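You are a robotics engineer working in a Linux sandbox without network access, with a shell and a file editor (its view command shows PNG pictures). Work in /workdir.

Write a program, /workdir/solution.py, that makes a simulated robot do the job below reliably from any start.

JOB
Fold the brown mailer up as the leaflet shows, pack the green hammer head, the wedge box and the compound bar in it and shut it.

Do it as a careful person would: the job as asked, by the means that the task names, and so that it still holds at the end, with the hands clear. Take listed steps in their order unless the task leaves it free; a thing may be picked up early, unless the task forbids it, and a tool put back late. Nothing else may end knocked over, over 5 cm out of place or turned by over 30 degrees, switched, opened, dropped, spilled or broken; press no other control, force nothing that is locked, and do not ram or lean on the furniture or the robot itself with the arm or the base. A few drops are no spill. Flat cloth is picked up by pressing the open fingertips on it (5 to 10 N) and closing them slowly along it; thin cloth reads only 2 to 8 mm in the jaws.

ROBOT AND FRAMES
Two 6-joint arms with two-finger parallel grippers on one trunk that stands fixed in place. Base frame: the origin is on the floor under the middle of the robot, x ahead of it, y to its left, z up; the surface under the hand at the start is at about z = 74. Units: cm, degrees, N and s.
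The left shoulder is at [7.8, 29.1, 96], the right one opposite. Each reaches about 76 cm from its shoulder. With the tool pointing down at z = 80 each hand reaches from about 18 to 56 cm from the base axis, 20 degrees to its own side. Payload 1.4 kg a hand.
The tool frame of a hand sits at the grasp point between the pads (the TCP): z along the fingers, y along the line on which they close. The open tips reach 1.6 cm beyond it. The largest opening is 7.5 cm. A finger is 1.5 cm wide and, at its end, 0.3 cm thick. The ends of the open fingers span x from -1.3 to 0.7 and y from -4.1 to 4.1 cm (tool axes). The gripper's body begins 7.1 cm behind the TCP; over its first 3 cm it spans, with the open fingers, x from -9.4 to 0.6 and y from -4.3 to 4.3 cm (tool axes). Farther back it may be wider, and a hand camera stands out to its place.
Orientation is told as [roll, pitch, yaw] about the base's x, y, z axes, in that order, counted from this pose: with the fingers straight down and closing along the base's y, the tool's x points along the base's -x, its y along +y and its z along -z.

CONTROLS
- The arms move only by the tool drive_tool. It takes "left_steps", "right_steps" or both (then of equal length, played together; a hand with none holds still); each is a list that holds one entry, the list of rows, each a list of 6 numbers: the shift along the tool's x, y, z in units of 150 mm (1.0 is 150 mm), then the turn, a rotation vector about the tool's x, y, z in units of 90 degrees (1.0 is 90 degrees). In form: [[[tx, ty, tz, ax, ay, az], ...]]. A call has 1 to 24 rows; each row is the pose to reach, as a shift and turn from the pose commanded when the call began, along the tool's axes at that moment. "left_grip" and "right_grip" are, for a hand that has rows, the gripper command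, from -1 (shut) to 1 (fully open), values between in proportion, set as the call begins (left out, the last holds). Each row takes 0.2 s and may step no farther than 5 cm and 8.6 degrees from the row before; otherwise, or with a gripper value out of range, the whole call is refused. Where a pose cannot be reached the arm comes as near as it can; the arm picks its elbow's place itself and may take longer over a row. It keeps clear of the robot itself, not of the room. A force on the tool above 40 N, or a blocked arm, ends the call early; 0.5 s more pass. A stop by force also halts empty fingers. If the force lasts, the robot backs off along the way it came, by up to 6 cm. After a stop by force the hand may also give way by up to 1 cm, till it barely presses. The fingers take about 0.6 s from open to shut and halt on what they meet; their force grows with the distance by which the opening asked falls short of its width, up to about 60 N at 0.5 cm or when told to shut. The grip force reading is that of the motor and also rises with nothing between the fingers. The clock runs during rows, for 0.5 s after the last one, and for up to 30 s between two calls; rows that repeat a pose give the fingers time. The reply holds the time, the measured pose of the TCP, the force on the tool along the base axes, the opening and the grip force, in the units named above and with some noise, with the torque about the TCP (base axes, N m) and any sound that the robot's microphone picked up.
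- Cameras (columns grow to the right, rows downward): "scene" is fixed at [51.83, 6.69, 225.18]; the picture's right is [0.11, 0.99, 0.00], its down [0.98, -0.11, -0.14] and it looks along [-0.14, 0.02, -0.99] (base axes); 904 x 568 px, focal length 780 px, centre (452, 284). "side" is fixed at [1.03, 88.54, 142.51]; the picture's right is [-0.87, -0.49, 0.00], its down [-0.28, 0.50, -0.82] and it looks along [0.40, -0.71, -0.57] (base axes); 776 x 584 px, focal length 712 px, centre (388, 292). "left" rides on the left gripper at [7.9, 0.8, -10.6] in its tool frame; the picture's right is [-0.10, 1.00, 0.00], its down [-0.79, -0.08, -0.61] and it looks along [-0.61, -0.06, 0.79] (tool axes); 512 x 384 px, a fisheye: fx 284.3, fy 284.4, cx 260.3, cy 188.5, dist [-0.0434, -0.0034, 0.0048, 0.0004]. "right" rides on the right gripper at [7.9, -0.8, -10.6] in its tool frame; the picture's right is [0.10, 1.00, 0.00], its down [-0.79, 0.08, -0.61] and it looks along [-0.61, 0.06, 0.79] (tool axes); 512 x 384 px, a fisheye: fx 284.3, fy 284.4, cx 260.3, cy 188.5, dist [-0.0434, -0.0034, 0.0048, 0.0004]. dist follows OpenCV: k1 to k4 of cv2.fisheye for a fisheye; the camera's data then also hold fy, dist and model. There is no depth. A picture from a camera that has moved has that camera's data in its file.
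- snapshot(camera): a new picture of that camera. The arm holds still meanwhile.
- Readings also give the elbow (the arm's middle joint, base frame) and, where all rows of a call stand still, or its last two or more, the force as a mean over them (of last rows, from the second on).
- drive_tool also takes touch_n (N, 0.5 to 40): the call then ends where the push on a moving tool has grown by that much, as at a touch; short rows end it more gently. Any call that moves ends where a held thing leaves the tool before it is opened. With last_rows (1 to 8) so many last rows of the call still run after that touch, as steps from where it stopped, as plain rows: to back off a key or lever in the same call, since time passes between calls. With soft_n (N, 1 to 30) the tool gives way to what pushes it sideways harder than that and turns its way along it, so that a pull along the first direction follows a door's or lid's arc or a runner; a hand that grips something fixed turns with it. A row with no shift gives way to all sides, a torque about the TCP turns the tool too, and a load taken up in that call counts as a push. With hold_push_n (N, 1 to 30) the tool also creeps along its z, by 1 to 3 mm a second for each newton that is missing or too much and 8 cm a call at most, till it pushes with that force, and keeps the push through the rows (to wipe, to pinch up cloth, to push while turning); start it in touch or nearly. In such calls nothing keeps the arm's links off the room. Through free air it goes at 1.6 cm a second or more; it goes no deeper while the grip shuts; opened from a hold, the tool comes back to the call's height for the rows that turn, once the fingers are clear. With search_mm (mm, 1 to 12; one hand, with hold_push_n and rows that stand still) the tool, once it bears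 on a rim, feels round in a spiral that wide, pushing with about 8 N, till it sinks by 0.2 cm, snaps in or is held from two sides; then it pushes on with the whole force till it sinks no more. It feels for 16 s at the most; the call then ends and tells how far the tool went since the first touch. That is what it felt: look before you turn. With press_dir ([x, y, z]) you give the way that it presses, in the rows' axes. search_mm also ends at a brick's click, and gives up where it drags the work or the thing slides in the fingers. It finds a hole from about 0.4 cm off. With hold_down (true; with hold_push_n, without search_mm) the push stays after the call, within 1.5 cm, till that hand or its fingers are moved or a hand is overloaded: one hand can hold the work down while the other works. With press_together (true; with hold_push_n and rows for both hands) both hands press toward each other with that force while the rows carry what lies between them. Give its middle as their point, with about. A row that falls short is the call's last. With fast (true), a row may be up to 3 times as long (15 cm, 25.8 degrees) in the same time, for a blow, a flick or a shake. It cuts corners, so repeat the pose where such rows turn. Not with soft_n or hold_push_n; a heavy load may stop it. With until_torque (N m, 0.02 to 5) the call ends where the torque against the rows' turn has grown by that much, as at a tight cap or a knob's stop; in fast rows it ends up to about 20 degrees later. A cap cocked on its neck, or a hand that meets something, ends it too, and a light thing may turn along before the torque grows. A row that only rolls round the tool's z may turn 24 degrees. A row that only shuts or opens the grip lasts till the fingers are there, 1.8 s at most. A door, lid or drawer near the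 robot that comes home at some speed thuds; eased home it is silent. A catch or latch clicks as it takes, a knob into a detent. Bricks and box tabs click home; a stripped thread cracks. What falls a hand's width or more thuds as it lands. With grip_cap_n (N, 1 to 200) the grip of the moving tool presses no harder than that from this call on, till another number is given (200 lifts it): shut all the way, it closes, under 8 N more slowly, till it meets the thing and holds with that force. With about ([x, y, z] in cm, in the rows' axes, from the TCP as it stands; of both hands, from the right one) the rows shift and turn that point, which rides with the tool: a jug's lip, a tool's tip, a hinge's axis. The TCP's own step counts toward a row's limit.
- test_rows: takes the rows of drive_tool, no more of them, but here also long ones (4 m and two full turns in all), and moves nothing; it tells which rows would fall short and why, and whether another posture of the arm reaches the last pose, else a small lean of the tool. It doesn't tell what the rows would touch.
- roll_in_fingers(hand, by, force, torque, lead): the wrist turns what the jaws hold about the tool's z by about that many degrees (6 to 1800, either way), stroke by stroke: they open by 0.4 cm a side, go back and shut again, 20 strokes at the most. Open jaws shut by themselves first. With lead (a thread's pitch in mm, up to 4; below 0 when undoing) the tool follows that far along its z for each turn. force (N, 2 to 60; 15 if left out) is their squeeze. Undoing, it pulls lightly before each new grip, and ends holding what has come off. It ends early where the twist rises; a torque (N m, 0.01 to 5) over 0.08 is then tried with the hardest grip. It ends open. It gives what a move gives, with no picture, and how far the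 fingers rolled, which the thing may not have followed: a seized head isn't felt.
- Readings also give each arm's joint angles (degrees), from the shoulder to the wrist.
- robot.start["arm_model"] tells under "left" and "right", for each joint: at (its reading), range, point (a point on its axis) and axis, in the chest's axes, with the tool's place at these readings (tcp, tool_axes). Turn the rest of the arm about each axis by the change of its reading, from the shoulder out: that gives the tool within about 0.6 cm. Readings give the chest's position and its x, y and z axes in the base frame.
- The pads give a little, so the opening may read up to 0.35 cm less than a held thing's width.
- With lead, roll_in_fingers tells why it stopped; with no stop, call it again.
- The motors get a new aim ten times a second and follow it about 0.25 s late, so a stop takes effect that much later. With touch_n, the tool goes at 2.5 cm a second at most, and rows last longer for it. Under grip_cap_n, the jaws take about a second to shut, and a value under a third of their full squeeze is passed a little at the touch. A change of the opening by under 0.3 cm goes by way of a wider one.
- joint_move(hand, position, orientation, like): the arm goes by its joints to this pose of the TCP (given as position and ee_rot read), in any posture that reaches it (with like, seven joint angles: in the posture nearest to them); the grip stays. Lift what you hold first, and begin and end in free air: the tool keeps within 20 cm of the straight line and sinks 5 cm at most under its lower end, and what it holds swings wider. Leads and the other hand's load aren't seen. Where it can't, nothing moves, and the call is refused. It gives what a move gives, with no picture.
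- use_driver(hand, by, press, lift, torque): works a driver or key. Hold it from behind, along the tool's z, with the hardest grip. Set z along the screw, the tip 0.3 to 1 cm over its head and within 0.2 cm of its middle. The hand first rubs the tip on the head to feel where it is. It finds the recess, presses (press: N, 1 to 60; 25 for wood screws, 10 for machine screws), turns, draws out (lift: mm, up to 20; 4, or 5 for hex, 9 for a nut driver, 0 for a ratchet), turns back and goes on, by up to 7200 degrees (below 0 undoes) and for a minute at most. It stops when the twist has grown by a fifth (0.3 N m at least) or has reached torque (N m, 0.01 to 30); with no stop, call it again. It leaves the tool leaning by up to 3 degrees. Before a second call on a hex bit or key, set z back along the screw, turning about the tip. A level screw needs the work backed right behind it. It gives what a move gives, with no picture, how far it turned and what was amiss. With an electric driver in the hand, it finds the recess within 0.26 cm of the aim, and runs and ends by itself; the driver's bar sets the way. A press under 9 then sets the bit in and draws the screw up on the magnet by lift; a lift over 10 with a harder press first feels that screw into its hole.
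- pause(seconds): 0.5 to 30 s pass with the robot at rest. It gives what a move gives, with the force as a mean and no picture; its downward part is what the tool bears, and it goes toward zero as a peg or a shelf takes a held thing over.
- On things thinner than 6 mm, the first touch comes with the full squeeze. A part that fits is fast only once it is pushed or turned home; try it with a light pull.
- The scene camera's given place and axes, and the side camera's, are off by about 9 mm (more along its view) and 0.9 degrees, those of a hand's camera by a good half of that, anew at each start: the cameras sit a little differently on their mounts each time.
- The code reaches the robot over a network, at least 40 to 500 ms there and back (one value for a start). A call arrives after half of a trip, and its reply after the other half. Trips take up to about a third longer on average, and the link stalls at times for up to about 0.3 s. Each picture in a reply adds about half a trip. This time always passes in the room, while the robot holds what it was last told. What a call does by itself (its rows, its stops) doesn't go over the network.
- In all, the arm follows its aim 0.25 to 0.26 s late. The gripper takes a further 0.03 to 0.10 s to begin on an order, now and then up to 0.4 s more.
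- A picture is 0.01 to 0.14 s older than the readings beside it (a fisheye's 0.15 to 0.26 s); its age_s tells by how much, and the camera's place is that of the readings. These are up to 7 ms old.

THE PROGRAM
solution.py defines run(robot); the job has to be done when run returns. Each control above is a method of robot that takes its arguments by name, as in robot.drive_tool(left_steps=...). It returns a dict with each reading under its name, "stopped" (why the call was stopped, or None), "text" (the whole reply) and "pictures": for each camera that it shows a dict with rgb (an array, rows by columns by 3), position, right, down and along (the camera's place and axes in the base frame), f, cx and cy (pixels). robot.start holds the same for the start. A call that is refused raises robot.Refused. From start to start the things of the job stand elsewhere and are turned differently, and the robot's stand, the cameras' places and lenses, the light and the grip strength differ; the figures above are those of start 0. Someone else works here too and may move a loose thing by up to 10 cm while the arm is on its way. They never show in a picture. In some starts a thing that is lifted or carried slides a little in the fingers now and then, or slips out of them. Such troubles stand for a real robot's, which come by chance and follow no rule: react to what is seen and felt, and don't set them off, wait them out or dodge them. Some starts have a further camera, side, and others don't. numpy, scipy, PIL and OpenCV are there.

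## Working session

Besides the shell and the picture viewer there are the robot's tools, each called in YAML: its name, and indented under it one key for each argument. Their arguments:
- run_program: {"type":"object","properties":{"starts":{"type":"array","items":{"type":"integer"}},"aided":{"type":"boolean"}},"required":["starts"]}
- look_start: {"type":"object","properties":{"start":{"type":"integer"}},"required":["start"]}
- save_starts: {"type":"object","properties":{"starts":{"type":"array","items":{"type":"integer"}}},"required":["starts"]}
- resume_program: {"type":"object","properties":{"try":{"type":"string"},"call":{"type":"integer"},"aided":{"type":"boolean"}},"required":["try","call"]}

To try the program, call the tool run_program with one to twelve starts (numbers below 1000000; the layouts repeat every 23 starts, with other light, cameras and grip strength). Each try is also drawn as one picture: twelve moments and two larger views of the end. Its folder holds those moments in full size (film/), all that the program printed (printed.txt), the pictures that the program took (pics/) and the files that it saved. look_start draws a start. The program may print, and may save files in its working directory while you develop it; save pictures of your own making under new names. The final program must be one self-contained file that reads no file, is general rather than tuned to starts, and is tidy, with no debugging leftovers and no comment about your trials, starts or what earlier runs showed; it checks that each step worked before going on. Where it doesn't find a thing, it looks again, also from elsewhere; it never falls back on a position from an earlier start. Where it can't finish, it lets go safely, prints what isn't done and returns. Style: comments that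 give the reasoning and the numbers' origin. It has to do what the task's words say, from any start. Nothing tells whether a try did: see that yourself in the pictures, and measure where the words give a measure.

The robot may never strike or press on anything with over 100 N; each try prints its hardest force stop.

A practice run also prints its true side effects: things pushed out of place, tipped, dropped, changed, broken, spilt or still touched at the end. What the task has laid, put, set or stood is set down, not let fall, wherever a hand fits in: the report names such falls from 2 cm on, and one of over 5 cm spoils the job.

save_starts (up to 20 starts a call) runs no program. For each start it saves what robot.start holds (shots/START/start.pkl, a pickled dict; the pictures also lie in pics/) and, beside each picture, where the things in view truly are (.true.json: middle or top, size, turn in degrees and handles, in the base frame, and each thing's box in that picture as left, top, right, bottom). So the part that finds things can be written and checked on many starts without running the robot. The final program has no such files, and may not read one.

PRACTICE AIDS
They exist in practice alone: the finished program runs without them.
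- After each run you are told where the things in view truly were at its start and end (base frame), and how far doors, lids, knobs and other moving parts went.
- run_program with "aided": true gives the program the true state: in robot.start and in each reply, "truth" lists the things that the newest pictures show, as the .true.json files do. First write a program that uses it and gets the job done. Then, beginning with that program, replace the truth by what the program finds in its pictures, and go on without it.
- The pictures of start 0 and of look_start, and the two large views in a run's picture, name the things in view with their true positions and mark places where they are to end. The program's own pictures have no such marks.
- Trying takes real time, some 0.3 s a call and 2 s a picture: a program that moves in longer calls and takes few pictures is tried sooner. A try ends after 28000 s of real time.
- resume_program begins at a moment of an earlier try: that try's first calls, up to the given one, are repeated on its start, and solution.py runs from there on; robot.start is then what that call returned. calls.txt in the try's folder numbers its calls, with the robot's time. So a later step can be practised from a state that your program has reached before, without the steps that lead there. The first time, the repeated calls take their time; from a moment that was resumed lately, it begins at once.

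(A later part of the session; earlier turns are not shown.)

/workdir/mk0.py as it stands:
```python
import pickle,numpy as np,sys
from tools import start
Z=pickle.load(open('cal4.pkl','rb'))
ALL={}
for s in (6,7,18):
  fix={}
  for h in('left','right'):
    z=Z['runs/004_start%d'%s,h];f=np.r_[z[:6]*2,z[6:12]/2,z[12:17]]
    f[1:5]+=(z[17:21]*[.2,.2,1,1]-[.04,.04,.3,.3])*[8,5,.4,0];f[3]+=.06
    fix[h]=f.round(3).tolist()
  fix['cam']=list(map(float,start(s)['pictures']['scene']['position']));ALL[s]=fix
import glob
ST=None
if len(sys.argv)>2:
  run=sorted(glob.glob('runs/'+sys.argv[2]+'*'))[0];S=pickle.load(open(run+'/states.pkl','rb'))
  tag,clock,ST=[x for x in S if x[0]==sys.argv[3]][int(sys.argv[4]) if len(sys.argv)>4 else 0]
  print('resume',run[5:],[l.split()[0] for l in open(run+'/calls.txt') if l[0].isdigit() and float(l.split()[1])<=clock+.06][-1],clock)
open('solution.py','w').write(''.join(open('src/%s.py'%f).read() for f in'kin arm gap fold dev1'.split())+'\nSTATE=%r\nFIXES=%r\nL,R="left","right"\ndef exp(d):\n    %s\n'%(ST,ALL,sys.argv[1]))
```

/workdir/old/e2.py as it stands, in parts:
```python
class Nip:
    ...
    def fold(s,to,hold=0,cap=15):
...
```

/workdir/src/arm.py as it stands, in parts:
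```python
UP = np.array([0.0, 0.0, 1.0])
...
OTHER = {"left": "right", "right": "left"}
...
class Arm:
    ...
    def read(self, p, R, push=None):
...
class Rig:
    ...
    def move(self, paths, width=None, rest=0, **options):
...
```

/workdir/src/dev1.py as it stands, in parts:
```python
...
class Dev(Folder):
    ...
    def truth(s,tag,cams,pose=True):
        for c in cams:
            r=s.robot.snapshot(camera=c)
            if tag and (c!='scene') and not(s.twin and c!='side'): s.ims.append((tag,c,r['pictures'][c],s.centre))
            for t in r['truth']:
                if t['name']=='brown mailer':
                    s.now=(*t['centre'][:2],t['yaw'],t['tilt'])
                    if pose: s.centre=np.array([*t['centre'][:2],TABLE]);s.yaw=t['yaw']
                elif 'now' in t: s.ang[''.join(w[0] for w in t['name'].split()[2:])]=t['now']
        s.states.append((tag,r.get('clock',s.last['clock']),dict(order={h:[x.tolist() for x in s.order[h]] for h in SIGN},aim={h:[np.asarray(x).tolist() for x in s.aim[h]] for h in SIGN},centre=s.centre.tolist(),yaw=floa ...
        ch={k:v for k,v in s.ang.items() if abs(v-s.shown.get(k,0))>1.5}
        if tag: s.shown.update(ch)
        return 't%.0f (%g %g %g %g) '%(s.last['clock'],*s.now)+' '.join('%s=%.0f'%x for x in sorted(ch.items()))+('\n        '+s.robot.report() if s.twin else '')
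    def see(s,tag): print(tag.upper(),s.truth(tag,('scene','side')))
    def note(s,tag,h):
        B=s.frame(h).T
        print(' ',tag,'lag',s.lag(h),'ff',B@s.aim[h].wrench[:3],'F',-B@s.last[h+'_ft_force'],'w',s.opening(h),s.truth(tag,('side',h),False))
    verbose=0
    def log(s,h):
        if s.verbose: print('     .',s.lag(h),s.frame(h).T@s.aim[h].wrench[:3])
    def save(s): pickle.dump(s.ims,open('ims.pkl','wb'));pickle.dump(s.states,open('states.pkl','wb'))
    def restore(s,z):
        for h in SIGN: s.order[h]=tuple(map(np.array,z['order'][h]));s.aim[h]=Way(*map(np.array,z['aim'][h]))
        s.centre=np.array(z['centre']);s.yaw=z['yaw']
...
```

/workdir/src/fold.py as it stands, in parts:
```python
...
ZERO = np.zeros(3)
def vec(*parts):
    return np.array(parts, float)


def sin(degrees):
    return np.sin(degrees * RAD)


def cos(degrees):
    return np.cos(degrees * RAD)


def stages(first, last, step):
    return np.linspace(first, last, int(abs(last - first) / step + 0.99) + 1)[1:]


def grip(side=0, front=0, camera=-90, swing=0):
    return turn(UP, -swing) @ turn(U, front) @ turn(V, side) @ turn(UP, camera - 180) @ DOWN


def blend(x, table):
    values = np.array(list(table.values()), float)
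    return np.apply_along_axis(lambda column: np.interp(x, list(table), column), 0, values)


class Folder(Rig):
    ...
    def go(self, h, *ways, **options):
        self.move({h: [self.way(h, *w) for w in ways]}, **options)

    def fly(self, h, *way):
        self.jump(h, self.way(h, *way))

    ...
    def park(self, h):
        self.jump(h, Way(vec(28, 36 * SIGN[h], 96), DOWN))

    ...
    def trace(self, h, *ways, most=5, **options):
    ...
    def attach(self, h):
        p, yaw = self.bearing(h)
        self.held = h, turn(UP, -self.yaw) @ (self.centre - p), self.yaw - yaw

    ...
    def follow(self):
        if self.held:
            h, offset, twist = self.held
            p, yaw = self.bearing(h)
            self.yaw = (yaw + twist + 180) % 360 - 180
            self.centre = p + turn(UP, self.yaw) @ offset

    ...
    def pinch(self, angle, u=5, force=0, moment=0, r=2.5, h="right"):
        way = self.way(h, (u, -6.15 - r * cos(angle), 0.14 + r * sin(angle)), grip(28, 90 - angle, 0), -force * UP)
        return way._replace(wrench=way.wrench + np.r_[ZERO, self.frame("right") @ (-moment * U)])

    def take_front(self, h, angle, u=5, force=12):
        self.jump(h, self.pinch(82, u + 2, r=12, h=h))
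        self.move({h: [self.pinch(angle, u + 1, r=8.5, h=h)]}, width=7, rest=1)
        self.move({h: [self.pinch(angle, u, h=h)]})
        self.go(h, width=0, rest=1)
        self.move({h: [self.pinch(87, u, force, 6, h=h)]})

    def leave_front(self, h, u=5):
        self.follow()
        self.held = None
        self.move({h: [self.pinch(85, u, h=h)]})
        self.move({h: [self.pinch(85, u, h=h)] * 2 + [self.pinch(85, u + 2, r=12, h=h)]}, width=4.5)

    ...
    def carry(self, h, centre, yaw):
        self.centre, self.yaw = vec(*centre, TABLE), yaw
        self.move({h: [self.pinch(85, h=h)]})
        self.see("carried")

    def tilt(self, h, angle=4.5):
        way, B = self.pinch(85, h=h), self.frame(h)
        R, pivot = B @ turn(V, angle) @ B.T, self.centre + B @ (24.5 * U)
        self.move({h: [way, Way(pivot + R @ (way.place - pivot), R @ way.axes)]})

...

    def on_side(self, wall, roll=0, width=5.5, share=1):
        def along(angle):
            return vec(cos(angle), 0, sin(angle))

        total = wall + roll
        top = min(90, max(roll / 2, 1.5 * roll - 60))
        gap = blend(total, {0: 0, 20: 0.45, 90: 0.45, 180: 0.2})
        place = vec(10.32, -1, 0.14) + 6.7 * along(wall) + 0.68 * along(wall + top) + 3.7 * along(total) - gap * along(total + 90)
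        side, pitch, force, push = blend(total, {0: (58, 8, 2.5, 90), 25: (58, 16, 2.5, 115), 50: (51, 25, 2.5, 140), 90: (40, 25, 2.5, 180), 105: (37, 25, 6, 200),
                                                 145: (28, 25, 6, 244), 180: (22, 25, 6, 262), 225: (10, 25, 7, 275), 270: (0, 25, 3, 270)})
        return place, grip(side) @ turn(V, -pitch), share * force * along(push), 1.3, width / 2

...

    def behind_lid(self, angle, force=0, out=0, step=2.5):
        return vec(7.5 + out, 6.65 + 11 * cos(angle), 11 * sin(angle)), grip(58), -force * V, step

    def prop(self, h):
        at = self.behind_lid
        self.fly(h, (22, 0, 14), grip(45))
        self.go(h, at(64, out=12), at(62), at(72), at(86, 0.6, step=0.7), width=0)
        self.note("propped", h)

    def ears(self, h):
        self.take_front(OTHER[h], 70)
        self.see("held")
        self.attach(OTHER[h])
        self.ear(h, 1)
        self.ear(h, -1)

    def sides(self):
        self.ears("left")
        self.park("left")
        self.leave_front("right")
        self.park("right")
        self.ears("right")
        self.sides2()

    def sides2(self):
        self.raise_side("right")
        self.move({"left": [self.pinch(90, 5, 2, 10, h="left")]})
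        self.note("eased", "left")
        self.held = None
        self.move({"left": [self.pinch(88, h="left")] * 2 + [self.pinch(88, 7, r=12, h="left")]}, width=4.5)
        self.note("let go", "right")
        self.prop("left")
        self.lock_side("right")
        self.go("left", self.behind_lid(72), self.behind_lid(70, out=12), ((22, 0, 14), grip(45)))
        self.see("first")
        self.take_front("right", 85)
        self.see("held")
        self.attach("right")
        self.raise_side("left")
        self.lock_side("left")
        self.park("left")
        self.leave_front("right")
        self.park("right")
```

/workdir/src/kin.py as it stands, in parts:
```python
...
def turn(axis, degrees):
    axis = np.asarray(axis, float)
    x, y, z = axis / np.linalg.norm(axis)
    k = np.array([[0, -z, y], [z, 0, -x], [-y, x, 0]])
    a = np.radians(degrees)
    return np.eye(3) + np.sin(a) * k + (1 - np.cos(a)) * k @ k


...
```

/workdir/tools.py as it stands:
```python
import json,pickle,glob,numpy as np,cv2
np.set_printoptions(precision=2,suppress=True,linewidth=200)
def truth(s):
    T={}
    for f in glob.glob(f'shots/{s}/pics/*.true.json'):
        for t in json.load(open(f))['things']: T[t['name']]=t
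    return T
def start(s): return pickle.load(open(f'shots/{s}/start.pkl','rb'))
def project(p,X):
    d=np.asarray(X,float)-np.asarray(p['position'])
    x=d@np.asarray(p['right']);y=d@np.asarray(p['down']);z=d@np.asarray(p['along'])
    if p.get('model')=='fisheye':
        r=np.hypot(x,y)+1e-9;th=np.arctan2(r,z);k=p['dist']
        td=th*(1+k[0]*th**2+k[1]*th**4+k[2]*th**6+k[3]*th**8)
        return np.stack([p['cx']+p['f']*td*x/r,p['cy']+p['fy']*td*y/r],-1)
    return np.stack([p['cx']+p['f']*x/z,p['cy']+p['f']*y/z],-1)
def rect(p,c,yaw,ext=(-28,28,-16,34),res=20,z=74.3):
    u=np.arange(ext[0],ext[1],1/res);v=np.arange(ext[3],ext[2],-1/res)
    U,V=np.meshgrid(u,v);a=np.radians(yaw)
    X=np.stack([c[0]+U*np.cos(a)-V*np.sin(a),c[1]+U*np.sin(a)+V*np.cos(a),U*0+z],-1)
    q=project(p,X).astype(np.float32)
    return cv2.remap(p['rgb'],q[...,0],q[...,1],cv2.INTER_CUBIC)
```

View /workdir/v/a.png

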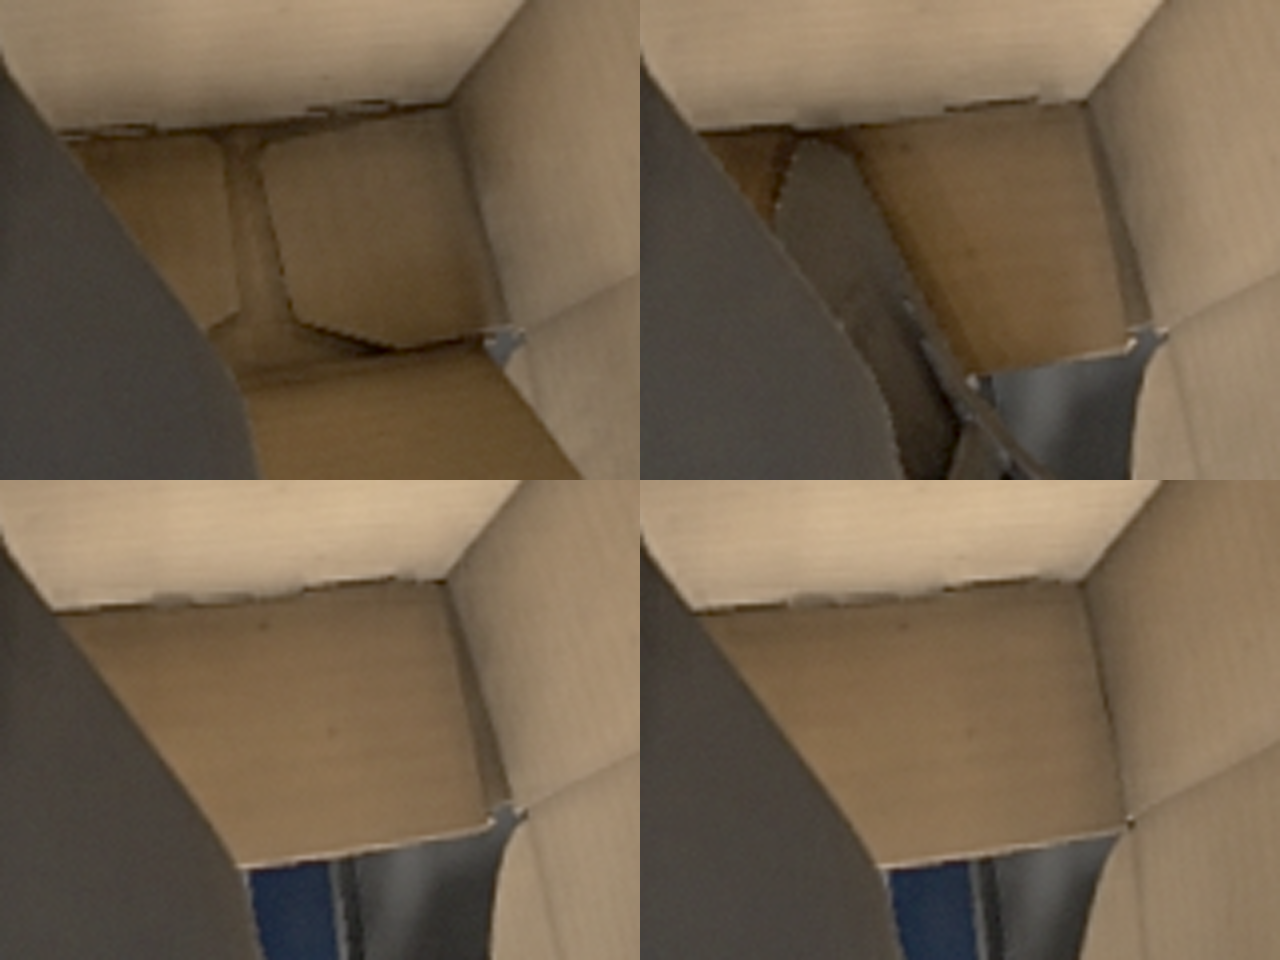

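```bash
cd /workdir; sed -i 's/if abs(v-s.shown.get(k,0))>1.5/if abs(v-s.shown.get(k,0))>s.eps/; s/    verbose=0/    verbose=0;eps=1.5/; s/%s=%.0f/%s=%.4g/' src/dev1.py; python3 mk0.py "h=R;G=lambda s:grip(s)@turn(V,-25);d.eps=.25
    d.go(h,((10,-1,11),G(0)),((10,-1,2),G(0)),((10,-1,1.3),G(0),ZERO,.5),width=4.5);d.note('in',L)
    d.go(h,width=0,grip_cap_n=10,rest=2);d.note('light',L)
    d.go(h,((10,-1,1.3),G(0),-10*UP),((10,-1,1),G(0),-20*UP));d.note('press',h)
    d.go(h,((10,-1,1.3),G(0),vec(7,0,-12)));d.note('out',h)
    d.go(h,((10,-1,1.3),G(-8),vec(0,0,-12)));d.note('roll',h)
    d.go(h,((10,-1,1.3),G(0)));d.go(h,width=0,grip_cap_n=200,rest=2);d.note('hard',L);d.go(h,width=3,rest=2);d.note('open',L)" 036 off
```

```text
resume 036_start18 271 316.1
```

resume_program:
  try: "036_start18"
  call: 271
  aided: true

```text
start 18: the program ran to its end; ended at 340 s after 25 calls; force stops 0; side effects: post box front is still touched; picture: runs/037_start18/film.png
truly, at the start (base frame, cm): brown mailer middle [37.3, -3.6, 74.1], turned -98.0 degrees; green hammer head middle [37.7, 41.1, 75.1], turned 177.0 degrees; brown mailer inside top [37.7, -3.7, 74.3], turned -98.0 degrees; wedge box middle [49.4, -35.2, 74.9], turned -61.0 degrees; compound bar middle [31.2, -35.1, 74.9], turned -4.0 degrees; brown mailer left front ear middle [29.7, 10.3, 74.1], turned to -0.0 degrees (shut 90.0, open 0.0); brown mailer left outer wall middle [39.1, 10.0, 74.1], turned to 0.0 degrees (shut 90.0, open 0.0); brown mailer left wall top middle [39.6, 13.6, 74.1], turned to 0.0 degrees (shut 90.0, open 0.0); brown mailer front wall middle [27.9, -2.3, 74.1], turned to 0.0 degrees (shut 90.0, open 0.0); brown mailer left inner wall middle [40.1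, 17.2, 74.1], turned to 0.0 degrees (shut 90.0, open 0.0); brown mailer left back ear middle [48.3, 7.8, 74.1], turned to 0.0 degrees (shut 90.0, open 0.0); brown mailer back wall middle [46.7, -4.9, 74.1], turned to -0.0 degrees (shut 90.0, open 0.0); brown mailer right front ear middle [26.3, -15.0, 74.1], turned to -0.0 degrees (shut 90.0, open 0.0); brown mailer right outer wall middle [35.4, -17.2, 74.1], turned to 0.0 degrees (shut 90.0, open 0.0); brown mailer left lid wing middle [57.6, 5.4, 74.1], turned to 0.0 degrees (shut 90.0, open 0.0); brown mailer lid middle [56.0, -6.2, 74.1], turned to -0.0 degrees (shut 90.0, open 0.0)
truly, at the end (base frame, cm): brown mailer middle [39.5, 1.3, 74.2], turned -90.0 degrees; green hammer head middle [37.7, 41.1, 75.1], turned 177.0 degrees; brown mailer inside top [39.9, 1.3, 74.3], turned -90.0 degrees; wedge box middle [49.4, -35.2, 74.9], turned -61.0 degrees; compound bar middle [31.2, -35.1, 74.9], turned -4.0 degrees; brown mailer right front ear middle [36.1, -8.8, 77.4], turned to 89.5 degrees (shut 90.0, open 0.0); brown mailer right outer wall middle [39.5, -9.1, 77.5], turned to 89.6 degrees (shut 90.0, open 0.0); brown mailer right inner wall middle [39.5, -8.4, 77.7], turned to 97.3 degrees (shut 90.0, open 0.0); brown mailer right wall top middle [39.5, -8.8, 80.9], turned to 82.0 degrees (shut 90.0, open 0.0); brown mailer right back ear middle [42.9, -8.7, 77.3], turned to 89.6 degrees (shut 90.0, open 0.0); brown mailer front wall middle [33.3, 1.2, 77.5], turned to 89.5 degrees (shut 90.0, open 0.0); brown mailer left front ear middle [33.3, 14.0, 77.4], turned to 0.0 degrees (shut 90.0, open 0.0); brown mailer left outer wall middle [39.4, 15.0, 74.2], turned to 0.3 degrees (shut 90.0, open 0.0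); brown mailer back wall middle [45.6, 1.3, 77.5], turned to 90.6 degrees (shut 90.0, open 0.0); brown mailer right lid wing middle [45.3, -10.4, 86.9], turned to 1.4 degrees (shut 90.0, open 0.0); brown mailer left wall top middle [39.4, 18.6, 74.2], turned to 0.5 degrees (shut 90.0, open 0.0)
truly, parts that move: brown mailer left front ear turns from 90 (shut) to 0 (open) degrees: -0 at the start, -0 to -0 on the way, 0 at the end; brown mailer left outer wall turns from 90 (shut) to 0 (open) degrees: 0 at the start, 0 to 0.4 on the way, 0.3 at the end; brown mailer left wall top turns from 90 (shut) to 0 (open) degrees: 0 at the start, 0 to 0.6 on the way, 0.5 at the end; brown mailer front wall turns from 90 (shut) to 0 (open) degrees: 0 at the start, 0 to 89.8 on the way, 89.5 at the end; brown mailer left inner wall turns from 90 (shut) to 0 (open) degrees: 0 at the start, 0 to 0.4 on the way, 0.4 at the end; brown mailer left back ear turns from 90 (shut) to 0 (open) degrees: 0 at the start, -1.7 to 0 on the way, -1.7 at the end; brown mailer back wall turns from 90 (shut) to 0 (open) degrees: -0 at the start, -0 to 91.1 on the way, 90.6 at the end; brown mailer right front ear turns from 90 (shut) to 0 (open) degrees: -0 at the start, -0 to 90 on the way, 89.5 at the end
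  in lag [-0.1 -0.  -0.1] ff [ 0.  0. -4.] F [ 0.2  1.4 -5. ] w 0.21 t321 (39.4 1.1 -90 0) bw=90.9 fw=89.4 l=1.4 lbe=-1.7 llw=1.3 low=0.3 lwt=0.6 rbe=89.6 rfe=89.6 riw=108.2 rlw=1.4 row=89.8 rwt=69.6
  light lag [-0.1 -0.  -0.1] ff [ 0.  0. -4.] F [ 0.2 -0.5 -4.6] w 0.21 t325 (39.4 1.1 -90 0) bw=90.6 riw=110 rwt=70.1
   >> heard: click, click
  press lag [-0.1  0.3  0.2] ff [  0.   0. -20.] F [ -0.4  -0.4 -19.8] w 0.96 t328 (39.4 1.1 -90 0) riw=97.9 rwt=82.5
  out lag [-0.4  0.1  0.6] ff [  7.   0. -12.] F [  8.4   0.8 -10.5] w 0.89 t330 (39.4 1.1 -90 0) 
  roll lag [0.2 0.1 0.6] ff [  0.   0. -12.] F [ -4.4   1.3 -11.2] w 1.08 t332 (39.5 1.3 -90 0) rbe=90 rfe=90 row=90.4
  hard lag [-0.1 -0.1 -0.1] ff [ 0.  0. -4.] F [-0.2  1.1 -4.7] w 0.21 t336 (39.5 1.3 -90 0) rbe=89.6 rfe=89.6 riw=98.2 row=89.8
  open lag [-0.1 -0.1 -0.1] ff [ 0.  0. -4.] F [ 0.3 -0.4 -3.9] w 0.21 t339 (39.5 1.3 -90 0) riw=97.3 rwt=82
```

```bash
cd /workdir; python3 - <<'E'
s=open('src/fold.py').read()
a=s.index("    def on_side");b=s.index("    def behind_lid")
s=s[:a]+'''    def on_side(self, wall, roll=0, width=6.8, share=1):
        def along(angle):
            return vec(cos(angle), 0, sin(angle))

        total = wall + roll
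        top = min(90, max(roll / 2, 1.5 * roll - 60))
        gap, r = blend(total, {0: (0, 3.7), 20: (0.45, 3.7), 90: (0.45, 4.6), 180: (0.2, 4.9), 270: (0.2, 5.4)})
        place = vec(10.32, -1, 0.14) + 6.7 * along(wall) + 0.68 * along(wall + top) + r * along(total) - gap * along(total + 90)
        side, pitch, force, push = blend(total, {0: (58, 8, 2.5, 90), 25: (58, 16, 2.5, 115), 50: (51, 25, 2.5, 140), 90: (40, 25, 2.5, 180), 105: (37, 25, 5, 200),
                                                 145: (28, 25, 5, 244), 180: (20, 25, 5, 262), 225: (8, 25, 6, 275), 250: (0, 25, 6, 270), 270: (0, 25, 0, 270)})
        return place, grip(side) @ turn(V, -pitch), share * force * along(push), 1.3, width / 2

    def raise_side(self, h):
        at, holder = self.on_side, OTHER[h]
        R = at(0)[1]
        self.fly(h, (27, -1, 7), R)
        self.tilt(holder)
        self.go(h, ((27, -1, 2.2), R), ((26, -1, 1.1), R, ZERO, 0.5), ((22.5, -1, 1.1), R, ZERO, 1), width=0)
        self.note("under", h)
        self.move({holder: [self.pinch(87, 5, 12, 6, h=holder)]})
        self.follow()
        self.go(h, *[at(a, width=0) for a in stages(0, 45, 9)])
        self.go(h, *[at(a) for a in stages(50, 90, 10)], width=6.8)
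        self.note("up", h)
        self.trace(h, *[at(90, a) for a in stages(0, 55, 14)])
        self.note("half", h)

    def lock_side(self, h):
        at = self.on_side
        self.go(h, *[at(90, a) for a in stages(55, 95, 10)])
        self.note("level", h)
        self.trace(h, *[at(90, a, 5.8) for a in stages(95, 128, 11)], width=5.8)
        self.trace(h, at(90, 143, 4.2), at(90, 150, 4.2), width=4.2)
        self.note("down", h)
        self.go(h, at(90, 160, 2.8), at(90, 180, 1), width=0, grip_cap_n=25, rest=2)
        self.note("shut", h)
        self.seat(h)

    def seat(self, h):
        R = self.on_side(90, 180)[1]
        self.go(h, ((10, -1, 1.4), R), ((10, -1, 1.3), R, -10 * UP), ((10, -1, 1), R, -20 * UP), width=0, grip_cap_n=10)
        self.note("pressed", h)
        self.go(h, ((10, -1, 1.4), R))
        self.go(h, ((10, -1, 1.4), R), ((10, -1, 1.5), R), ((10, -1, 10), R), width=6, grip_cap_n=200)
        self.see("side wall")

'''+s[b:]
a=s.index("    def prop");b=s.index("    def ears")
s=s[:a]+'''    def prop(self, h):
        at, clear = self.behind_lid, ((22, 0, 14), grip(45))
        self.fly(h, *clear)
        self.go(h, at(64, out=12), at(62), at(72), at(89, 1, step=0.7), width=0)
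        self.note("propped", h)
        self.go(h, at(76, step=0.7), at(70, out=12), clear)

'''+s[b:]
a=s.index("        self.prop(\"left\")")
s=s[:a]+'''        self.prop("left")
        self.take_front("left", 80, force=4)
        self.move({"left": [self.pinch(90, 5, 4, 10, h="left")]})
        self.note("front", "left")
        self.lock_side("right")
        self.park("right")
        self.leave_front("left")
        self.park("left")
        self.see("first")
        self.take_front("right", 85)
        self.see("held")
        self.attach("right")
        self.raise_side("left")
        self.lock_side("left")
        self.park("left")
        self.see("sides")
'''
open('src/fold.py','w').write(s)
E
sed -i 's/%s=%.4g/%s=%.0f/' src/dev1.py
python3 mk0.py "d.park(L);d.park(R);d.sides()"; python3 dry.py c=40,0 yaw=-90 fr=.7 M=.018 set=fw:75,bw:84 save=sides sl=-12: | cut -c1-230 | grep -v "^        " | tail -42
```

```text
HELD t10 (39.9 0 -90 0) bw=83 fw=87
  ear0 lag [-0.1 -0.   0. ] ff [0. 0. 0.] F [ 0.1  1.5 -0.1] w -0.09 t14 (40 -0 -91 0) 
  ear lag [ 0.1 -0.1 -0.1] ff [-2.   2.  -2.2] F [-2.1  2.8 -2.1] w -0.09 t22 (39.5 -0.1 -90 0) bw=86 lbe=144
  eared lag [-0.   0.1  0.1] ff [0. 0. 0.] F [0.5 0.6 0.6] w -0.09 t25 (39.5 -0.1 -90 0) bw=83 lbe=86
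  ear0 lag [ 0.  0. -0.] ff [0. 0. 0.] F [ 1.   1.7 -0.9] w -0.09 t29 (39.6 -0.1 -91 0) 
  ear lag [ 0.  -0.2  0. ] ff [-2.  -1.   0.6] F [-1.9 -3.1  1.6] w -0.09 t37 (39.7 -0.1 -91 0) lfe=146
  eared lag [0.  0.1 0.1] ff [0. 0. 0.] F [0.7 0.4 0.7] w -0.09 t40 (39.7 -0.1 -91 0) lfe=88
HELD t51 (39.8 -0.2 -91 0) 
  ear0 lag [-0.1 -0.1 -0. ] ff [0. 0. 0.] F [ 0.   0.7 -0.1] w -0.09 t56 (39.8 -0.2 -91 0) 
  ear lag [ 0.1 -0.  -0.1] ff [-2.6  1.5 -1.9] F [-2.9  2.3 -1.9] w -0.09 t64 (39.2 -0.2 -92 0) bw=88 rbe=144
  eared lag [-0.   0.1  0.1] ff [0. 0. 0.] F [0.6 0.6 0.7] w -0.09 t67 (39.2 -0.2 -92 0) bw=84 rbe=86
  ear0 lag [ 0.  0. -0.] ff [0. 0. 0.] F [ 1.   1.7 -1. ] w -0.09 t71 (39.1 -0.1 -92 0) 
  ear lag [ 0.1 -0.2 -0.1] ff [-1.3 -1.5 -0.7] F [-1.4 -3.  -0.4] w -0.09 t79 (39.3 0.4 -91 0) rfe=145
  eared lag [0.  0.1 0.1] ff [0. 0. 0.] F [0.8 0.4 0.8] w -0.09 t82 (39.2 0.3 -91 0) rfe=86
  under lag [-0.1 -0.   0.1] ff [0. 0. 0.] F [-1.8 -1.5  0.8] w -0.09 t87 (39.1 0.7 -92 9) bw=79 fw=77 low=2
  up lag [-0.  -0.3 -0.1] ff [-2.5  0.   0. ] F [-2.5 -1.   1.5] w 6.79 t92 (37.8 1.9 -92 1) bw=84 fw=91 rbe=89 rfe=89 riw=4 row=87 rwt=5
  half lag [-0.3 -0.4  0. ] ff [-2.6 -1.5 -3.9] F [-4.2 -1.3 -3.4] w 6.8 t95 (37.7 1.8 -92 1) riw=11 row=90 rwt=42
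  eased lag [-0.9  0.9  0.9] ff [ 0.  0. -2.] F [ 1.4 -0.5  1.4] w 0.26 t96 (36.9 2.7 -93 0) low=0 rwt=40
  let go lag [ 0.3  0.5 -0. ] ff [-2.6 -1.5 -3.9] F [-2.2 -0.6 -4. ] w 6.8 t98 (36.9 2.7 -93 0) fw=83
  propped lag [-0.1  0.3  0.2] ff [-0. -1.  0.] F [-1.4 -2.9  0.2] w -0.09 t103 (36.9 2.7 -93 0) bw=88
  front lag [-0.1  1.   0.2] ff [ 0.  0. -4.] F [ 0.2  2.7 -4.5] w 0.26 t112 (36.8 2.8 -93 0) fw=91
  level lag [0.1 0.4 0. ] ff [-0.6 -0.  -5.1] F [-2.1  1.5 -5.5] w 6.81 t114 (36.9 2.7 -93 0) bw=86 riw=26 rwt=73
  down lag [0.6 0.2 0. ] ff [ 1.   0.3 -5.6] F [ 0.7  1.2 -4.7] w 4.21 t117 (36.9 2.7 -93 0) riw=57 rwt=96
CLICK right
  shut lag [ 0.7  0.  -0.4] ff [0. 0. 0.] F [ 3.1  0.6 -2.1] w 0.91 t119 (37.1 2.7 -93 0) riw=84
  pressed lag [0.8 0.2 0.5] ff [  0.   0. -20.] F [  4.3  -1.8 -14.5] w 0.96 t120 (37.1 2.6 -93 0) 
SIDE WALL t123 (37.4 2.6 -93 0) rwt=93
FIRST t129 (37.3 3.7 -92 0) fw=86 riw=83
HELD t134 (37.4 3.8 -92 0) 
  under lag [-0.1  0.   0.1] ff [0. 0. 0.] F [-2.  -1.4  0.8] w -0.09 t140 (37 3.6 -92 4) 
  up lag [-0.1 -0.2  0. ] ff [-2.5 -0.   0. ] F [-2.9 -2.3  1.4] w 6.79 t145 (36.6 3 -92 2) fw=91 lbe=89 lfe=89 liw=4 low=87 lwt=4
  half lag [-0.5 -0.3  0.1] ff [-3.1 -1.1 -3.5] F [-4.8 -0.7 -3.1] w 6.79 t148 (36.6 3.1 -92 2) liw=10 low=90 lwt=42
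  level lag [-0.9 -0.6  0. ] ff [-0.6  0.  -5.1] F [-3.5 -0.3 -4.8] w 6.8 t149 (36.6 3.1 -92 0) fw=89 lwt=88
  down lag [ 0.5 -0.  -0. ] ff [ 0.2 -0.1 -6. ] F [-0.1  0.6 -4.9] w 4.21 t152 (36.6 3.1 -92 0) liw=48 lwt=97
CLICK left
  shut lag [-0.  -0.  -0.3] ff [0. 0. 0.] F [-0.5  0.4 -2.6] w 0.91 t154 (36.6 3.1 -92 0) liw=85 lwt=95
  pressed lag [-0.   0.2  0.5] ff [  0.   0. -20.] F [  0.2  -2.5 -15.1] w 0.94 t155 (36.6 3.1 -93 0) 
SIDE WALL t158 (36.5 3.2 -92 0) liw=82
SIDES t160 (36.5 3.2 -93 0) 
real 57 s
```

```bash
cd /workdir; cat twin.py | cut -c1-330
```

```text
"""Offline stand-in (my own model) for dry runs of manoeuvres."""
import mujoco,numpy as np,cv2,copy,pickle
exec(open('/workdir/src/kin.py').read())
CAP=[(0,[0,1,1.3],[-1,4,-7],.5),(0,[0,-1,1.3],[-1,-4,-7],.5),(0,[0,1,1.3],[-9,4,-5.5],.5),(0,[0,-1,1.3],[-9,-4,-5.5],.5),
(0,[-8.4,2.7,-8.2],[-8.4,-2.7,-8.2],1.7),(0,[-1,2.8,-8.6],[-1,-2.8,-8.6],1.7),(0,[-4.6,0,-10],[-4.6,0,-15],3.1),(0,[9,1,-12],[9,-1,-12],1.6),(0,[0,0,-12],[8,0,-12],.7),
(1,[2,0,-1],[0,0,2],2.9),(2,[5.2,0,4.3],[7.6,0,7.3],3.6),(2,[2.1,0,3.9],[7.4,0,3.5],2.35),(2,[.4,-1.8,.5],[.4,1.8,.5],3.6),(3,[5,0,3.4],[25.2,0,.3],4.06),(4,[0,0,0],[26,0,0],5.2)]
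LK=np.array([c[0] for c in CAP]);CX=np.array([[*c[1],*c[2],c[3]] for c in CAP],float)
def caps(h,q):
    p,R,P,A=chain(h,q);s=SIGN[h]
    def fr(a,b,y):
        x=(b-a)/np.linalg.norm(b-a);return np.stack([x,y,np.cross(x,y)],1)
    x5=R[:,2];z5=A[4]*s
    F=[(p,R),(P[4],np.stack([x5,np.cross(z5,x5),z5],1)),(P[3],fr(P[3],P[4],A[3])),(P[2],fr(P[2],P[3],A[3])),(P[1],fr(P[1],P[2],A[3]))]
    o=np.array([F[k][0] for k in LK]);M=np.array([F[k][1] for k in LK])
    return o+np.einsum('kij,kj->ki',M,CX[:,:3]),o+np.einsum('kij,kj->ki',M,CX[:,3:6])
def segd(a,b,c,d):
    u=b-a;v=d-c;w=a-c;A=(u*u).sum(-1)+1e-9;B=(u*v).sum(-1);C=(v*v).sum(-1)+1e-9;D=(u*w).sum(-1);E=(v*w).sum(-1)
    s=np.clip((B*E-C*D)/(A*C-B*B+1e-9),0,1);t=np.clip((B*s+E)/C,0,1);s=np.clip((B*t-D)/A,0,1)
    return np.linalg.norm(w+s[...,None]*u-t[...,None]*v,axis=-1)
def gaps(Q):
    (a,b),(c,d)=E=[caps(h,Q[h]) for h in SIGN];r=CX[:,6]
    g=segd(a[:,None],b[:,None],c[None],d[None])-r[:,None]-r;hh=np.outer(LK==0,LK==0)
    out={'arm':g[~hh].min(),'hand':g[hh].min()}
    for h,(a,b) in zip(SIGN,E):
        p=(a+np.linspace(0,1,5)[:,None,None]*(b-a))[:,:-2]
        g1=np.hypot(np.maximum(p[...,0]-16,0),np.maximum(p[...,2]-89.2,0));g2=np.hypot(p[...,0]+1,p[...,1])-3
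        g3=np.sqrt((p[...,0]-5)**2+(abs(p[...,1])-30)**2+np.maximum(abs(p[...,2]-90)-6,0)**2)-6
        own=(segd(a[:9,None],b[:9,None],a[None,-2:],b[None,-2:])-r[:9,None]-r[-2:]).min()
        out['body'+h[0]]=min((np.minimum(np.minimum(g1,g2),g3)-r[:-2]).min(),own+2)
        out['lim'+h[0]]=min((Q[h]-Q_LOW).min(),(Q_HIGH-Q[h]).min())
    return out
T=.14
def panels():
    R=lambda u0,u1,v0,v1:[(u0,v0),(u1,v0),(u1,v1),(u0,v1)]
    P=[('floor',None,(0,0),None,R(-10.32,10.32,-6.15,6.15),0),('front wall','floor',(0,-6.15),(-1,0),R(-10,10,-12.85,-6.15),20),('back wall','floor',(0,6.15),(1,0),R(-10,10,6.15,12.88),20),
       ('lid','back wall',(0,12.88),(1,0),R(-9.2,9.2,12.88,24.86),18.4),('tuck flap','lid',(0,24.86),(1,0),[(-8.75,24.86),(8.75,24.86),(8.75,29),(8.2,30.4),(6.75,31),(-6.75,31),(-8.2,30.4),(-8.75,29)],17.5)]
    for n,s in(('right',1),('left',-1)):
        M=lambda L,t=1:[(s*u,t*v) for u,v in L];ear=[(10,6.5),(10,12.6),(13.4,12.45),(15.75,11),(15.75,6.9),(15.4,6.55)]
        P+=[(n+' front ear','front wall',(s*10,0),(0,-s),M(ear,-1),6.1),(n+' back ear','back wall',(s*10,0),(0,-s),M(ear),6.1),
            (n+' outer wall','floor',(s*10.32,0),(0,-s),M(R(10.32,17.02,-6.3,6.3)),12.3),(n+' wall top',n+' outer wall',(s*17.02,0),(0,-s),M(R(17.02,17.7,-5.87,5.87)),11.7),
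            (n+' inner wall',n+' wall top',(s*17.7,0),(0,-s),M([(17.7,-5.87),(24.2,-5.6),(24.2,5.6),(17.7,5.87)]),11.7),
            (n+' lid wing','lid',(s*9.2,0),(0,-s),M([(9.2,13.15),(10.3,13.4),(11.45,13.9),(13.17,15.45),(15,18.3),(15,22.2),(9.2,24.15)]),11)]
    return P
PAN=panels();LEN=np.array([p[5] for p in PAN[1:]])
f3=lambda v:' '.join('%.5f'%(x/100) for x in np.ravel(v))
def build(c,yaw,items,par):
    A=[];act=[];eq=[]
    def mesh(V): A.append('<mesh name="m%d" vertex="%s"/>'%(len(A),f3(V)));return 'type="mesh" mesh="m%d"'%(len(A)-1)
    def panel(p):
        n,_,o,ax,poly,L=p;V=np.array(poly);area=abs(cv2.contourArea(V.astype(np.float32)));lo,hi=V.min(0),V.max(0)
        g='type="box" pos="%s" size="%s"'%(f3([*(lo+hi)/2,0]),f3([*(hi-lo)/2,T])) if abs(area-np.prod(hi-lo))<.01 else mesh([(u,v,z) for u,v in poly for z in(-T,T)])
        j='<joint name="%s" pos="%s" axis="%d %d 0" stiffness="%f" damping="%f" frictionloss="%f" armature="2e-5" range="-100 %d"/>'%(n,f3([*o,0]),*ax,par['k']*L,L*3e-4,par['k']*L*.015,175) if ax else '<freejoint name="floor"/>'
        if 'inner' in n: j+='<site name="%s tab" pos="%f 0 0"/>'%(n.split()[0],.243*np.sign(o[0]))
        if not ax: j+='<site name="right slot" pos=".0964 0 .001"/><site name="left slot" pos="-.0964 0 .001"/>'
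        head='pos="%s" euler="0 0 %f"'%(f3([*c,74+T]),yaw) if not ax else ''
        return '<body name="%s" %s>%s<geom name="%s" %s mass="%f" friction="%f" rgba=".8 .6 .35 1"/>%s</body>'%(n,head,j,n,g,area*5e-5,par['mu'],''.join(panel(k) for k in PAN if k[1]==n))
    W=panel(PAN[0])
    for h in SIGN:
        p,R,P,Ax=chain(h,Q_HOME);a,b=caps(h,Q_HOME);ct='contype="%d" conaffinity="%d"'%((2,5) if h=='left' else (4,3));s=''
        for k in range(6):
            s+='<body gravcomp="1"><joint name="%s%d" pos="%s" axis="%s" armature="%f" damping="%f" frictionloss="%f" solimpfriction=".999 .999 .001"/><inertial pos="%s" mass="%f" diaginertia=".001 .001 .001"/>'%(h,k,f3(P[k]),f3(Ax[k]*100),.05 if k<3 else .004,6 if k<3 else .9,par['fr']*(.35 if k<3 else .06),f3(P[min(k+1,5)]/2+P
            act.append('<position joint="%s%d" kp="%f"/>'%(h,k,[72,72,68,14,11.5,9][k]*par['kp']))
            for i in np.nonzero(LK==5-k)[0] if k<5 else ():s+='<geom name="%s arm%d" group="3" type="capsule" fromto="%s" size="%f" %s rgba=".7 .7 .7 1"/>'%(h[0].upper(),i,f3([a[i],b[i]]),CX[i,6]/100-.006,ct)
        N=h[0].upper();G=lambda n,g,m=.05:'<geom name="%s %s" %s mass="%f" %s friction="%f" rgba=".35 .35 %f 1"/>'%(N,n,g,m,ct,par['muf'],.35 if h=='left' else .5)
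        s+='<body name="%stool" gravcomp="1" pos="%s" xyaxes="%s">'%(h,f3(p),f3(R.T[:2]*100))+G('plate','type="box" pos="-.044 0 -.0845" size=".05 .043 .0135"',.3)+G('motor','type="cylinder" pos="-.044 0 -.135" size=".03 .04"')+G('cam','type="sphere" pos=".088 %f -.118" size=".017"'%(.008*SIGN[h]))+G('stalk','type="capsule" from
        for t in(1,-1):
            sec=[(1.55,.45,-.65,.25,.25),(-.25,.5,-2,.4,.3),(-2.4,.55,-4.3,1.1,.4),(-5.5,.6,-9,2.4,.6),(-7.1,.6,-9.4,2.4,2.4)]
            s+='<body gravcomp="1"><joint name="%sf%d" type="slide" axis="0 %d 0" armature="2" damping="150" range="0 .0375"/>'%(h,t,t)
            for i in range(4): s+=G('f%d%s'%(i,'+-'[t<0]),mesh([v for z,x1,x0,t1,t0 in (sec[i:i+2] if i else [sec[0],(-.25,.5,-2,.38,.3),(-7.1,.6,-7.1,.38,.3)]) for v in((x1-.03*(i>0),t*.1*(i>0),z),(x1-.03*(i>0),t*(t1-.05*(i==1)),z),(x0,t*.1*(i>0),z),(x0,t*(t0-.05*(i==1)),z))]),.01)
            s+='</body>';act.append('<position joint="%sf%d" kp="24000" forcerange="-30 30"/>'%(h,t))
        eq.append('<joint joint1="%sf1" joint2="%sf-1" solref=".004 1"/>'%(h,h));W+=s+'</body>'*7
    eq+=['<connect site1="%s tab" site2="%s slot" active="false" solref=".02 1"/>'%(n,n) for n in('right','left')]
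    for n,(p,y,sz,m) in items.items(): W+='<body name="%s" pos="%s" euler="0 0 %f"><freejoint/><geom name="%s" type="box" size="%s" mass="%f" friction=".5" rgba=".3 .8 .3 1"/></body>'%(n,f3(p),y,n,f3(np.array(sz)/2),m)
    return mujoco.MjModel.from_xml_string('<mujoco><option timestep=".001" integrator="implicitfast" cone="elliptic" impratio="10" noslip_iterations="2"/><default><geom solref=".004 1" solimp=".97 .995 .001"/></default><asset>%s</asset><worldbody><geom name="table" type="plane" pos="0 0 .74" size="2 2 .1" friction="%f" rgba=".5 
PK,RS=[0,9,15,25,33,56,72,78,110,132,144,152,161,180],[-9,0,2.2,6,10,21,33,39,58,75,82,88,94,106]
PAR=dict(k=.06,M=.02,y0=40,y1=.0,mu=.5,mut=.7,muf=.75,fr=1,kp=1)
class Twin:
    class Refused(Exception):pass
    twin=True
    def __init__(s,c=(37,-2),yaw=-90,items={},**par):
        s.par={**PAR,**par};s.m=m=build(c,yaw,items,s.par);s.d=mujoco.MjData(m);s.items=items
        s.J={h:[m.joint(h+str(k)).qposadr[0] for k in range(6)] for h in SIGN};s.C=np.array([m.joint(p[0]).qposadr[0] for p in PAN[1:]])
        s.cmd={h:(np.array([28,35*SIGN[h],96.]),DOWN) for h in SIGN};s.q={h:joints_for(h,*s.cmd[h]) for h in SIGN};s.w={h:7.5 for h in SIGN};s.wn=dict(s.w)
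        for h in SIGN:
            s.d.qpos[s.J[h]]=np.radians(s.q[h]-Q_HOME)
            for t in(1,-1): s.d.joint(h+'f%d'%t).qpos=.0375
        s.top=0*s.C;s.JI=[m.joint(p[0]).id for p in PAN[1:]];s.touch={};s.worst={};s.latch=set();s.sound='';s.film=None;s.play(s.q,.2);s.start=s.reply()
    def play(s,Q,dur):
        n=int(dur/.01);q0=dict(s.q);m,d=s.m,s.d;f=np.zeros(6)
        for i in range(n):
            for k,h in enumerate(SIGN):
                if h in Q: s.q[h]=q0[h]+(Q[h]-q0[h])*(i+1)/n
                s.wn[h]+=np.clip((s.w[h] or -.3)-s.wn[h],-.125,.125)
                d.ctrl[8*k:8*k+6]=np.radians(s.q[h]-Q_HOME);d.ctrl[8*k+6:8*k+8]=s.wn[h]/200
            mujoco.mj_step(m,d,10)
            a=np.degrees(d.qpos[s.C]);r=np.degrees(m.qpos_spring[s.C]);r=np.maximum(r,np.where(a>0,np.interp(a,PK,RS),a-9));r=np.minimum(r,np.where(a<-9,-np.interp(-a,PK,RS),a+9))
            y=np.where(a>r,np.maximum(np.interp(r,RS[1:],PK[1:])-r,11),np.maximum(np.interp(-r,RS[1:],PK[1:])+r,11))
            m.qpos_spring[s.C]=np.radians(r);m.jnt_stiffness[s.JI]=s.par['M']*LEN*np.interp(r,[20,75],[1,.8])/np.radians(y)
            for k,nm in enumerate(('right','left')):
                p=d.body('floor').xmat.reshape(3,3).T@(d.site(nm+' tab').xpos-d.site(nm+' slot').xpos)
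                if abs(p[0])<.002 and abs(p[2])<.003 and not d.eq_active[2+k]: d.eq_active[2+k]=1;print('CLICK',nm)
            if i%5==0:
                s.cur={}
                for j,c in enumerate(d.contact):
                    a,b=sorted(m.geom(g).name for g in c.geom)
                    if a[1]==' ' or 'table' not in(a,b): mujoco.mj_contactForce(m,d,j,f);k=short(a).rstrip('+-')+':'+short(b);s.cur[k]=s.cur.get(k,0)+f[0];s.touch[k]=max(s.touch.get(k,0),s.cur[k])
        for k,v in gaps(s.q).items(): s.worst[k]=min(s.worst.get(k,99),v)
        if s.film is not None: s.film.append(d.qpos.copy())
    def report(s):
        t=' '.join('%s=%.0f/%.0f'%(*x,s.cur.get(x[0],0)) for x in sorted(s.touch.items()) if x[1]>.5)+' | '+' '.join('%s%s=%.1f'%('!!'*bool(v<.5),k,v) for k,v in s.worst.items() if v<(6 if 'lim' in k else 3));s.touch={};s.worst={};return t
    def reply(s):
        r=dict(clock=round(s.d.time,1),stopped=None,text='')
        for h in SIGN:
            q=np.degrees(s.d.qpos[s.J[h]])+Q_HOME;p,R,P,A=chain(h,q);k=8*(h=='right')
            w=np.linalg.lstsq(np.c_[np.cross(A,p-P)/100,A],-s.d.actuator_force[k:k+6],rcond=None)[0]
            r.update({h+'_moment':w[3:],h+'_position':p,h+'_ee_rot':to_rpy(R),h+'_ft_force':w[:3],h+'_grip_force':round(-s.d.actuator_force[k+6],1),h+'_gripper_width':round(200*s.d.joint(h+'f1').qpos[0],2)})
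        return r
    def drive_tool(s,**k):
        H=[h for h in SIGN if h+'_steps' in k];c0=dict(s.cmd)
        for h in H:
            if 'grip_cap_n' in k: i=6+8*(h=='right');f=min(30,k['grip_cap_n']);s.m.actuator_forcerange[i:i+2]=-f,50
            if h+'_grip' in k: s.w[h]=(k[h+'_grip']+1)*3.75
        for i in range(len(k[H[0]+'_steps'][0])):
            Q={}
            for h in H:
                r=np.array(k[h+'_steps'][0][i]);p,R=c0[h];new=p+R@r[:3]*15,R@Rotation.from_rotvec(r[3:]*90,degrees=True).as_matrix()
                w=Rotation.from_matrix(s.cmd[h][1].T@new[1]).as_rotvec(degrees=True);L=np.linalg.norm(new[0]-s.cmd[h][0]);f=3 if k.get('fast') else 1
                if L>5*f or np.linalg.norm(w)>8.6*f: raise s.Refused('row %d too long %.1f %s'%(i,L,w))
                s.cmd[h]=new;Q[h]=joints_for(h,*new)
            s.play(Q,.2)
        s.play({},.5);return s.reply()
    def joint_move(s,hand,position,orientation):
        s.cmd[hand]=np.array(position),from_rpy(orientation);q=joints_for(hand,*s.cmd[hand]);q0=s.q[hand]
        for t in range(1,9): s.play({hand:q0+(q-q0)*t/8},.15)
        s.play({},.5);return s.reply()
    def pause(s,seconds): s.play({},min(seconds,1));return s.reply()
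    def snapshot(s,camera):
        T=[]
        for n in ['floor',*s.items]:
            b=s.d.body(n);R=b.xmat.reshape(3,3)
            T.append(dict(name='brown mailer' if n=='floor' else n,centre=(b.xpos*100).round(1),yaw=round(np.degrees(np.arctan2(R[1,0],R[0,0]))),tilt=round(np.degrees(np.arccos(min(1,R[2,2]))))))
        T+=[dict(name='brown mailer '+p[0],now=round(float(np.degrees(a)),1)) for p,a in zip(PAN[1:],s.d.qpos[s.C])]
        return dict(truth=T,pictures={camera:dict(position=np.zeros(3),qpos=s.d.qpos.copy())})
    def draw(s,qpos,eye,at,half=22,size=(330,260)):
        d=mujoco.MjData(s.m);d.qpos[:]=qpos;mujoco.mj_forward(s.m,d);eye=np.array(eye,float);z=np.array(at)-eye;L=np.linalg.norm(z);z/=L
        x=np.cross(z,[0,0,1]);x/=np.linalg.norm(x);y=np.cross(z,x);w,h=size;U,V=np.meshgrid((np.arange(w)-w/2)*2*half/w/L,(np.arange(h)-h/2)*2*half/w/L)
        vec=z+U[...,None]*x+V[...,None]*y;gid=np.zeros(w*h,np.int32);dist=np.zeros(w*h);nrm=np.zeros(w*h*3)
        mujoco.mj_multiRay(s.m,d,eye/100,vec.ravel(),np.array([1,1,1,0,0,0],np.uint8),1,-1,gid,dist,nrm,w*h,10)
        im=(s.m.geom_rgba[gid,:3]*(.55+.45*abs(nrm.reshape(-1,3)@np.array([.5,.3,.81])))[:,None]*(gid>=0)[:,None]).reshape(h,w,3)*300
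        g=s.m.geom_bodyid[gid].reshape(h,w);im[1:,1:][(g[1:,1:]!=g[:-1,1:])|(g[1:,1:]!=g[1:,:-1])]*=.45
        return np.clip(im,0,255).astype(np.uint8)
def short(n): return n if n[1]==' ' or ' ' not in n else ''.join(w[0] for w in n.split())
```

```bash
cd /workdir; python3 - <<'E'
s=open('src/fold.py').read()
s=s.replace('''        self.fly(h, (27, -1, 7), R)
        self.tilt(holder)''','''        self.fly(h, (27, -1, 7), R)
        anchor = self.pinch(87, 5, 12, 6, h=holder)
        self.tilt(holder)''').replace('''        self.move({holder: [self.pinch(87, 5, 12, 6, h=holder)]})''','''        self.move({holder: [anchor._replace(wrench=np.zeros(6)), anchor]})''')
s=s.replace('''        self.ears("right")
''','''        self.ears("right")
        self.carry("left", (40, 1), -90)
        self.attach("left")
''')
open('src/fold.py','w').write(s)
E
python3 mk0.py "d.park(L);d.park(R);d.front_wall();d.carry(L,(37,-3),-110);d.back_wall();d.crease_back(158);d.park(L);d.take_front(L,66,force=0);d.carry(L,(40,-1),-90);d.leave_front(L);d.park(L);d.sides()"
```

```text
(no output)
```

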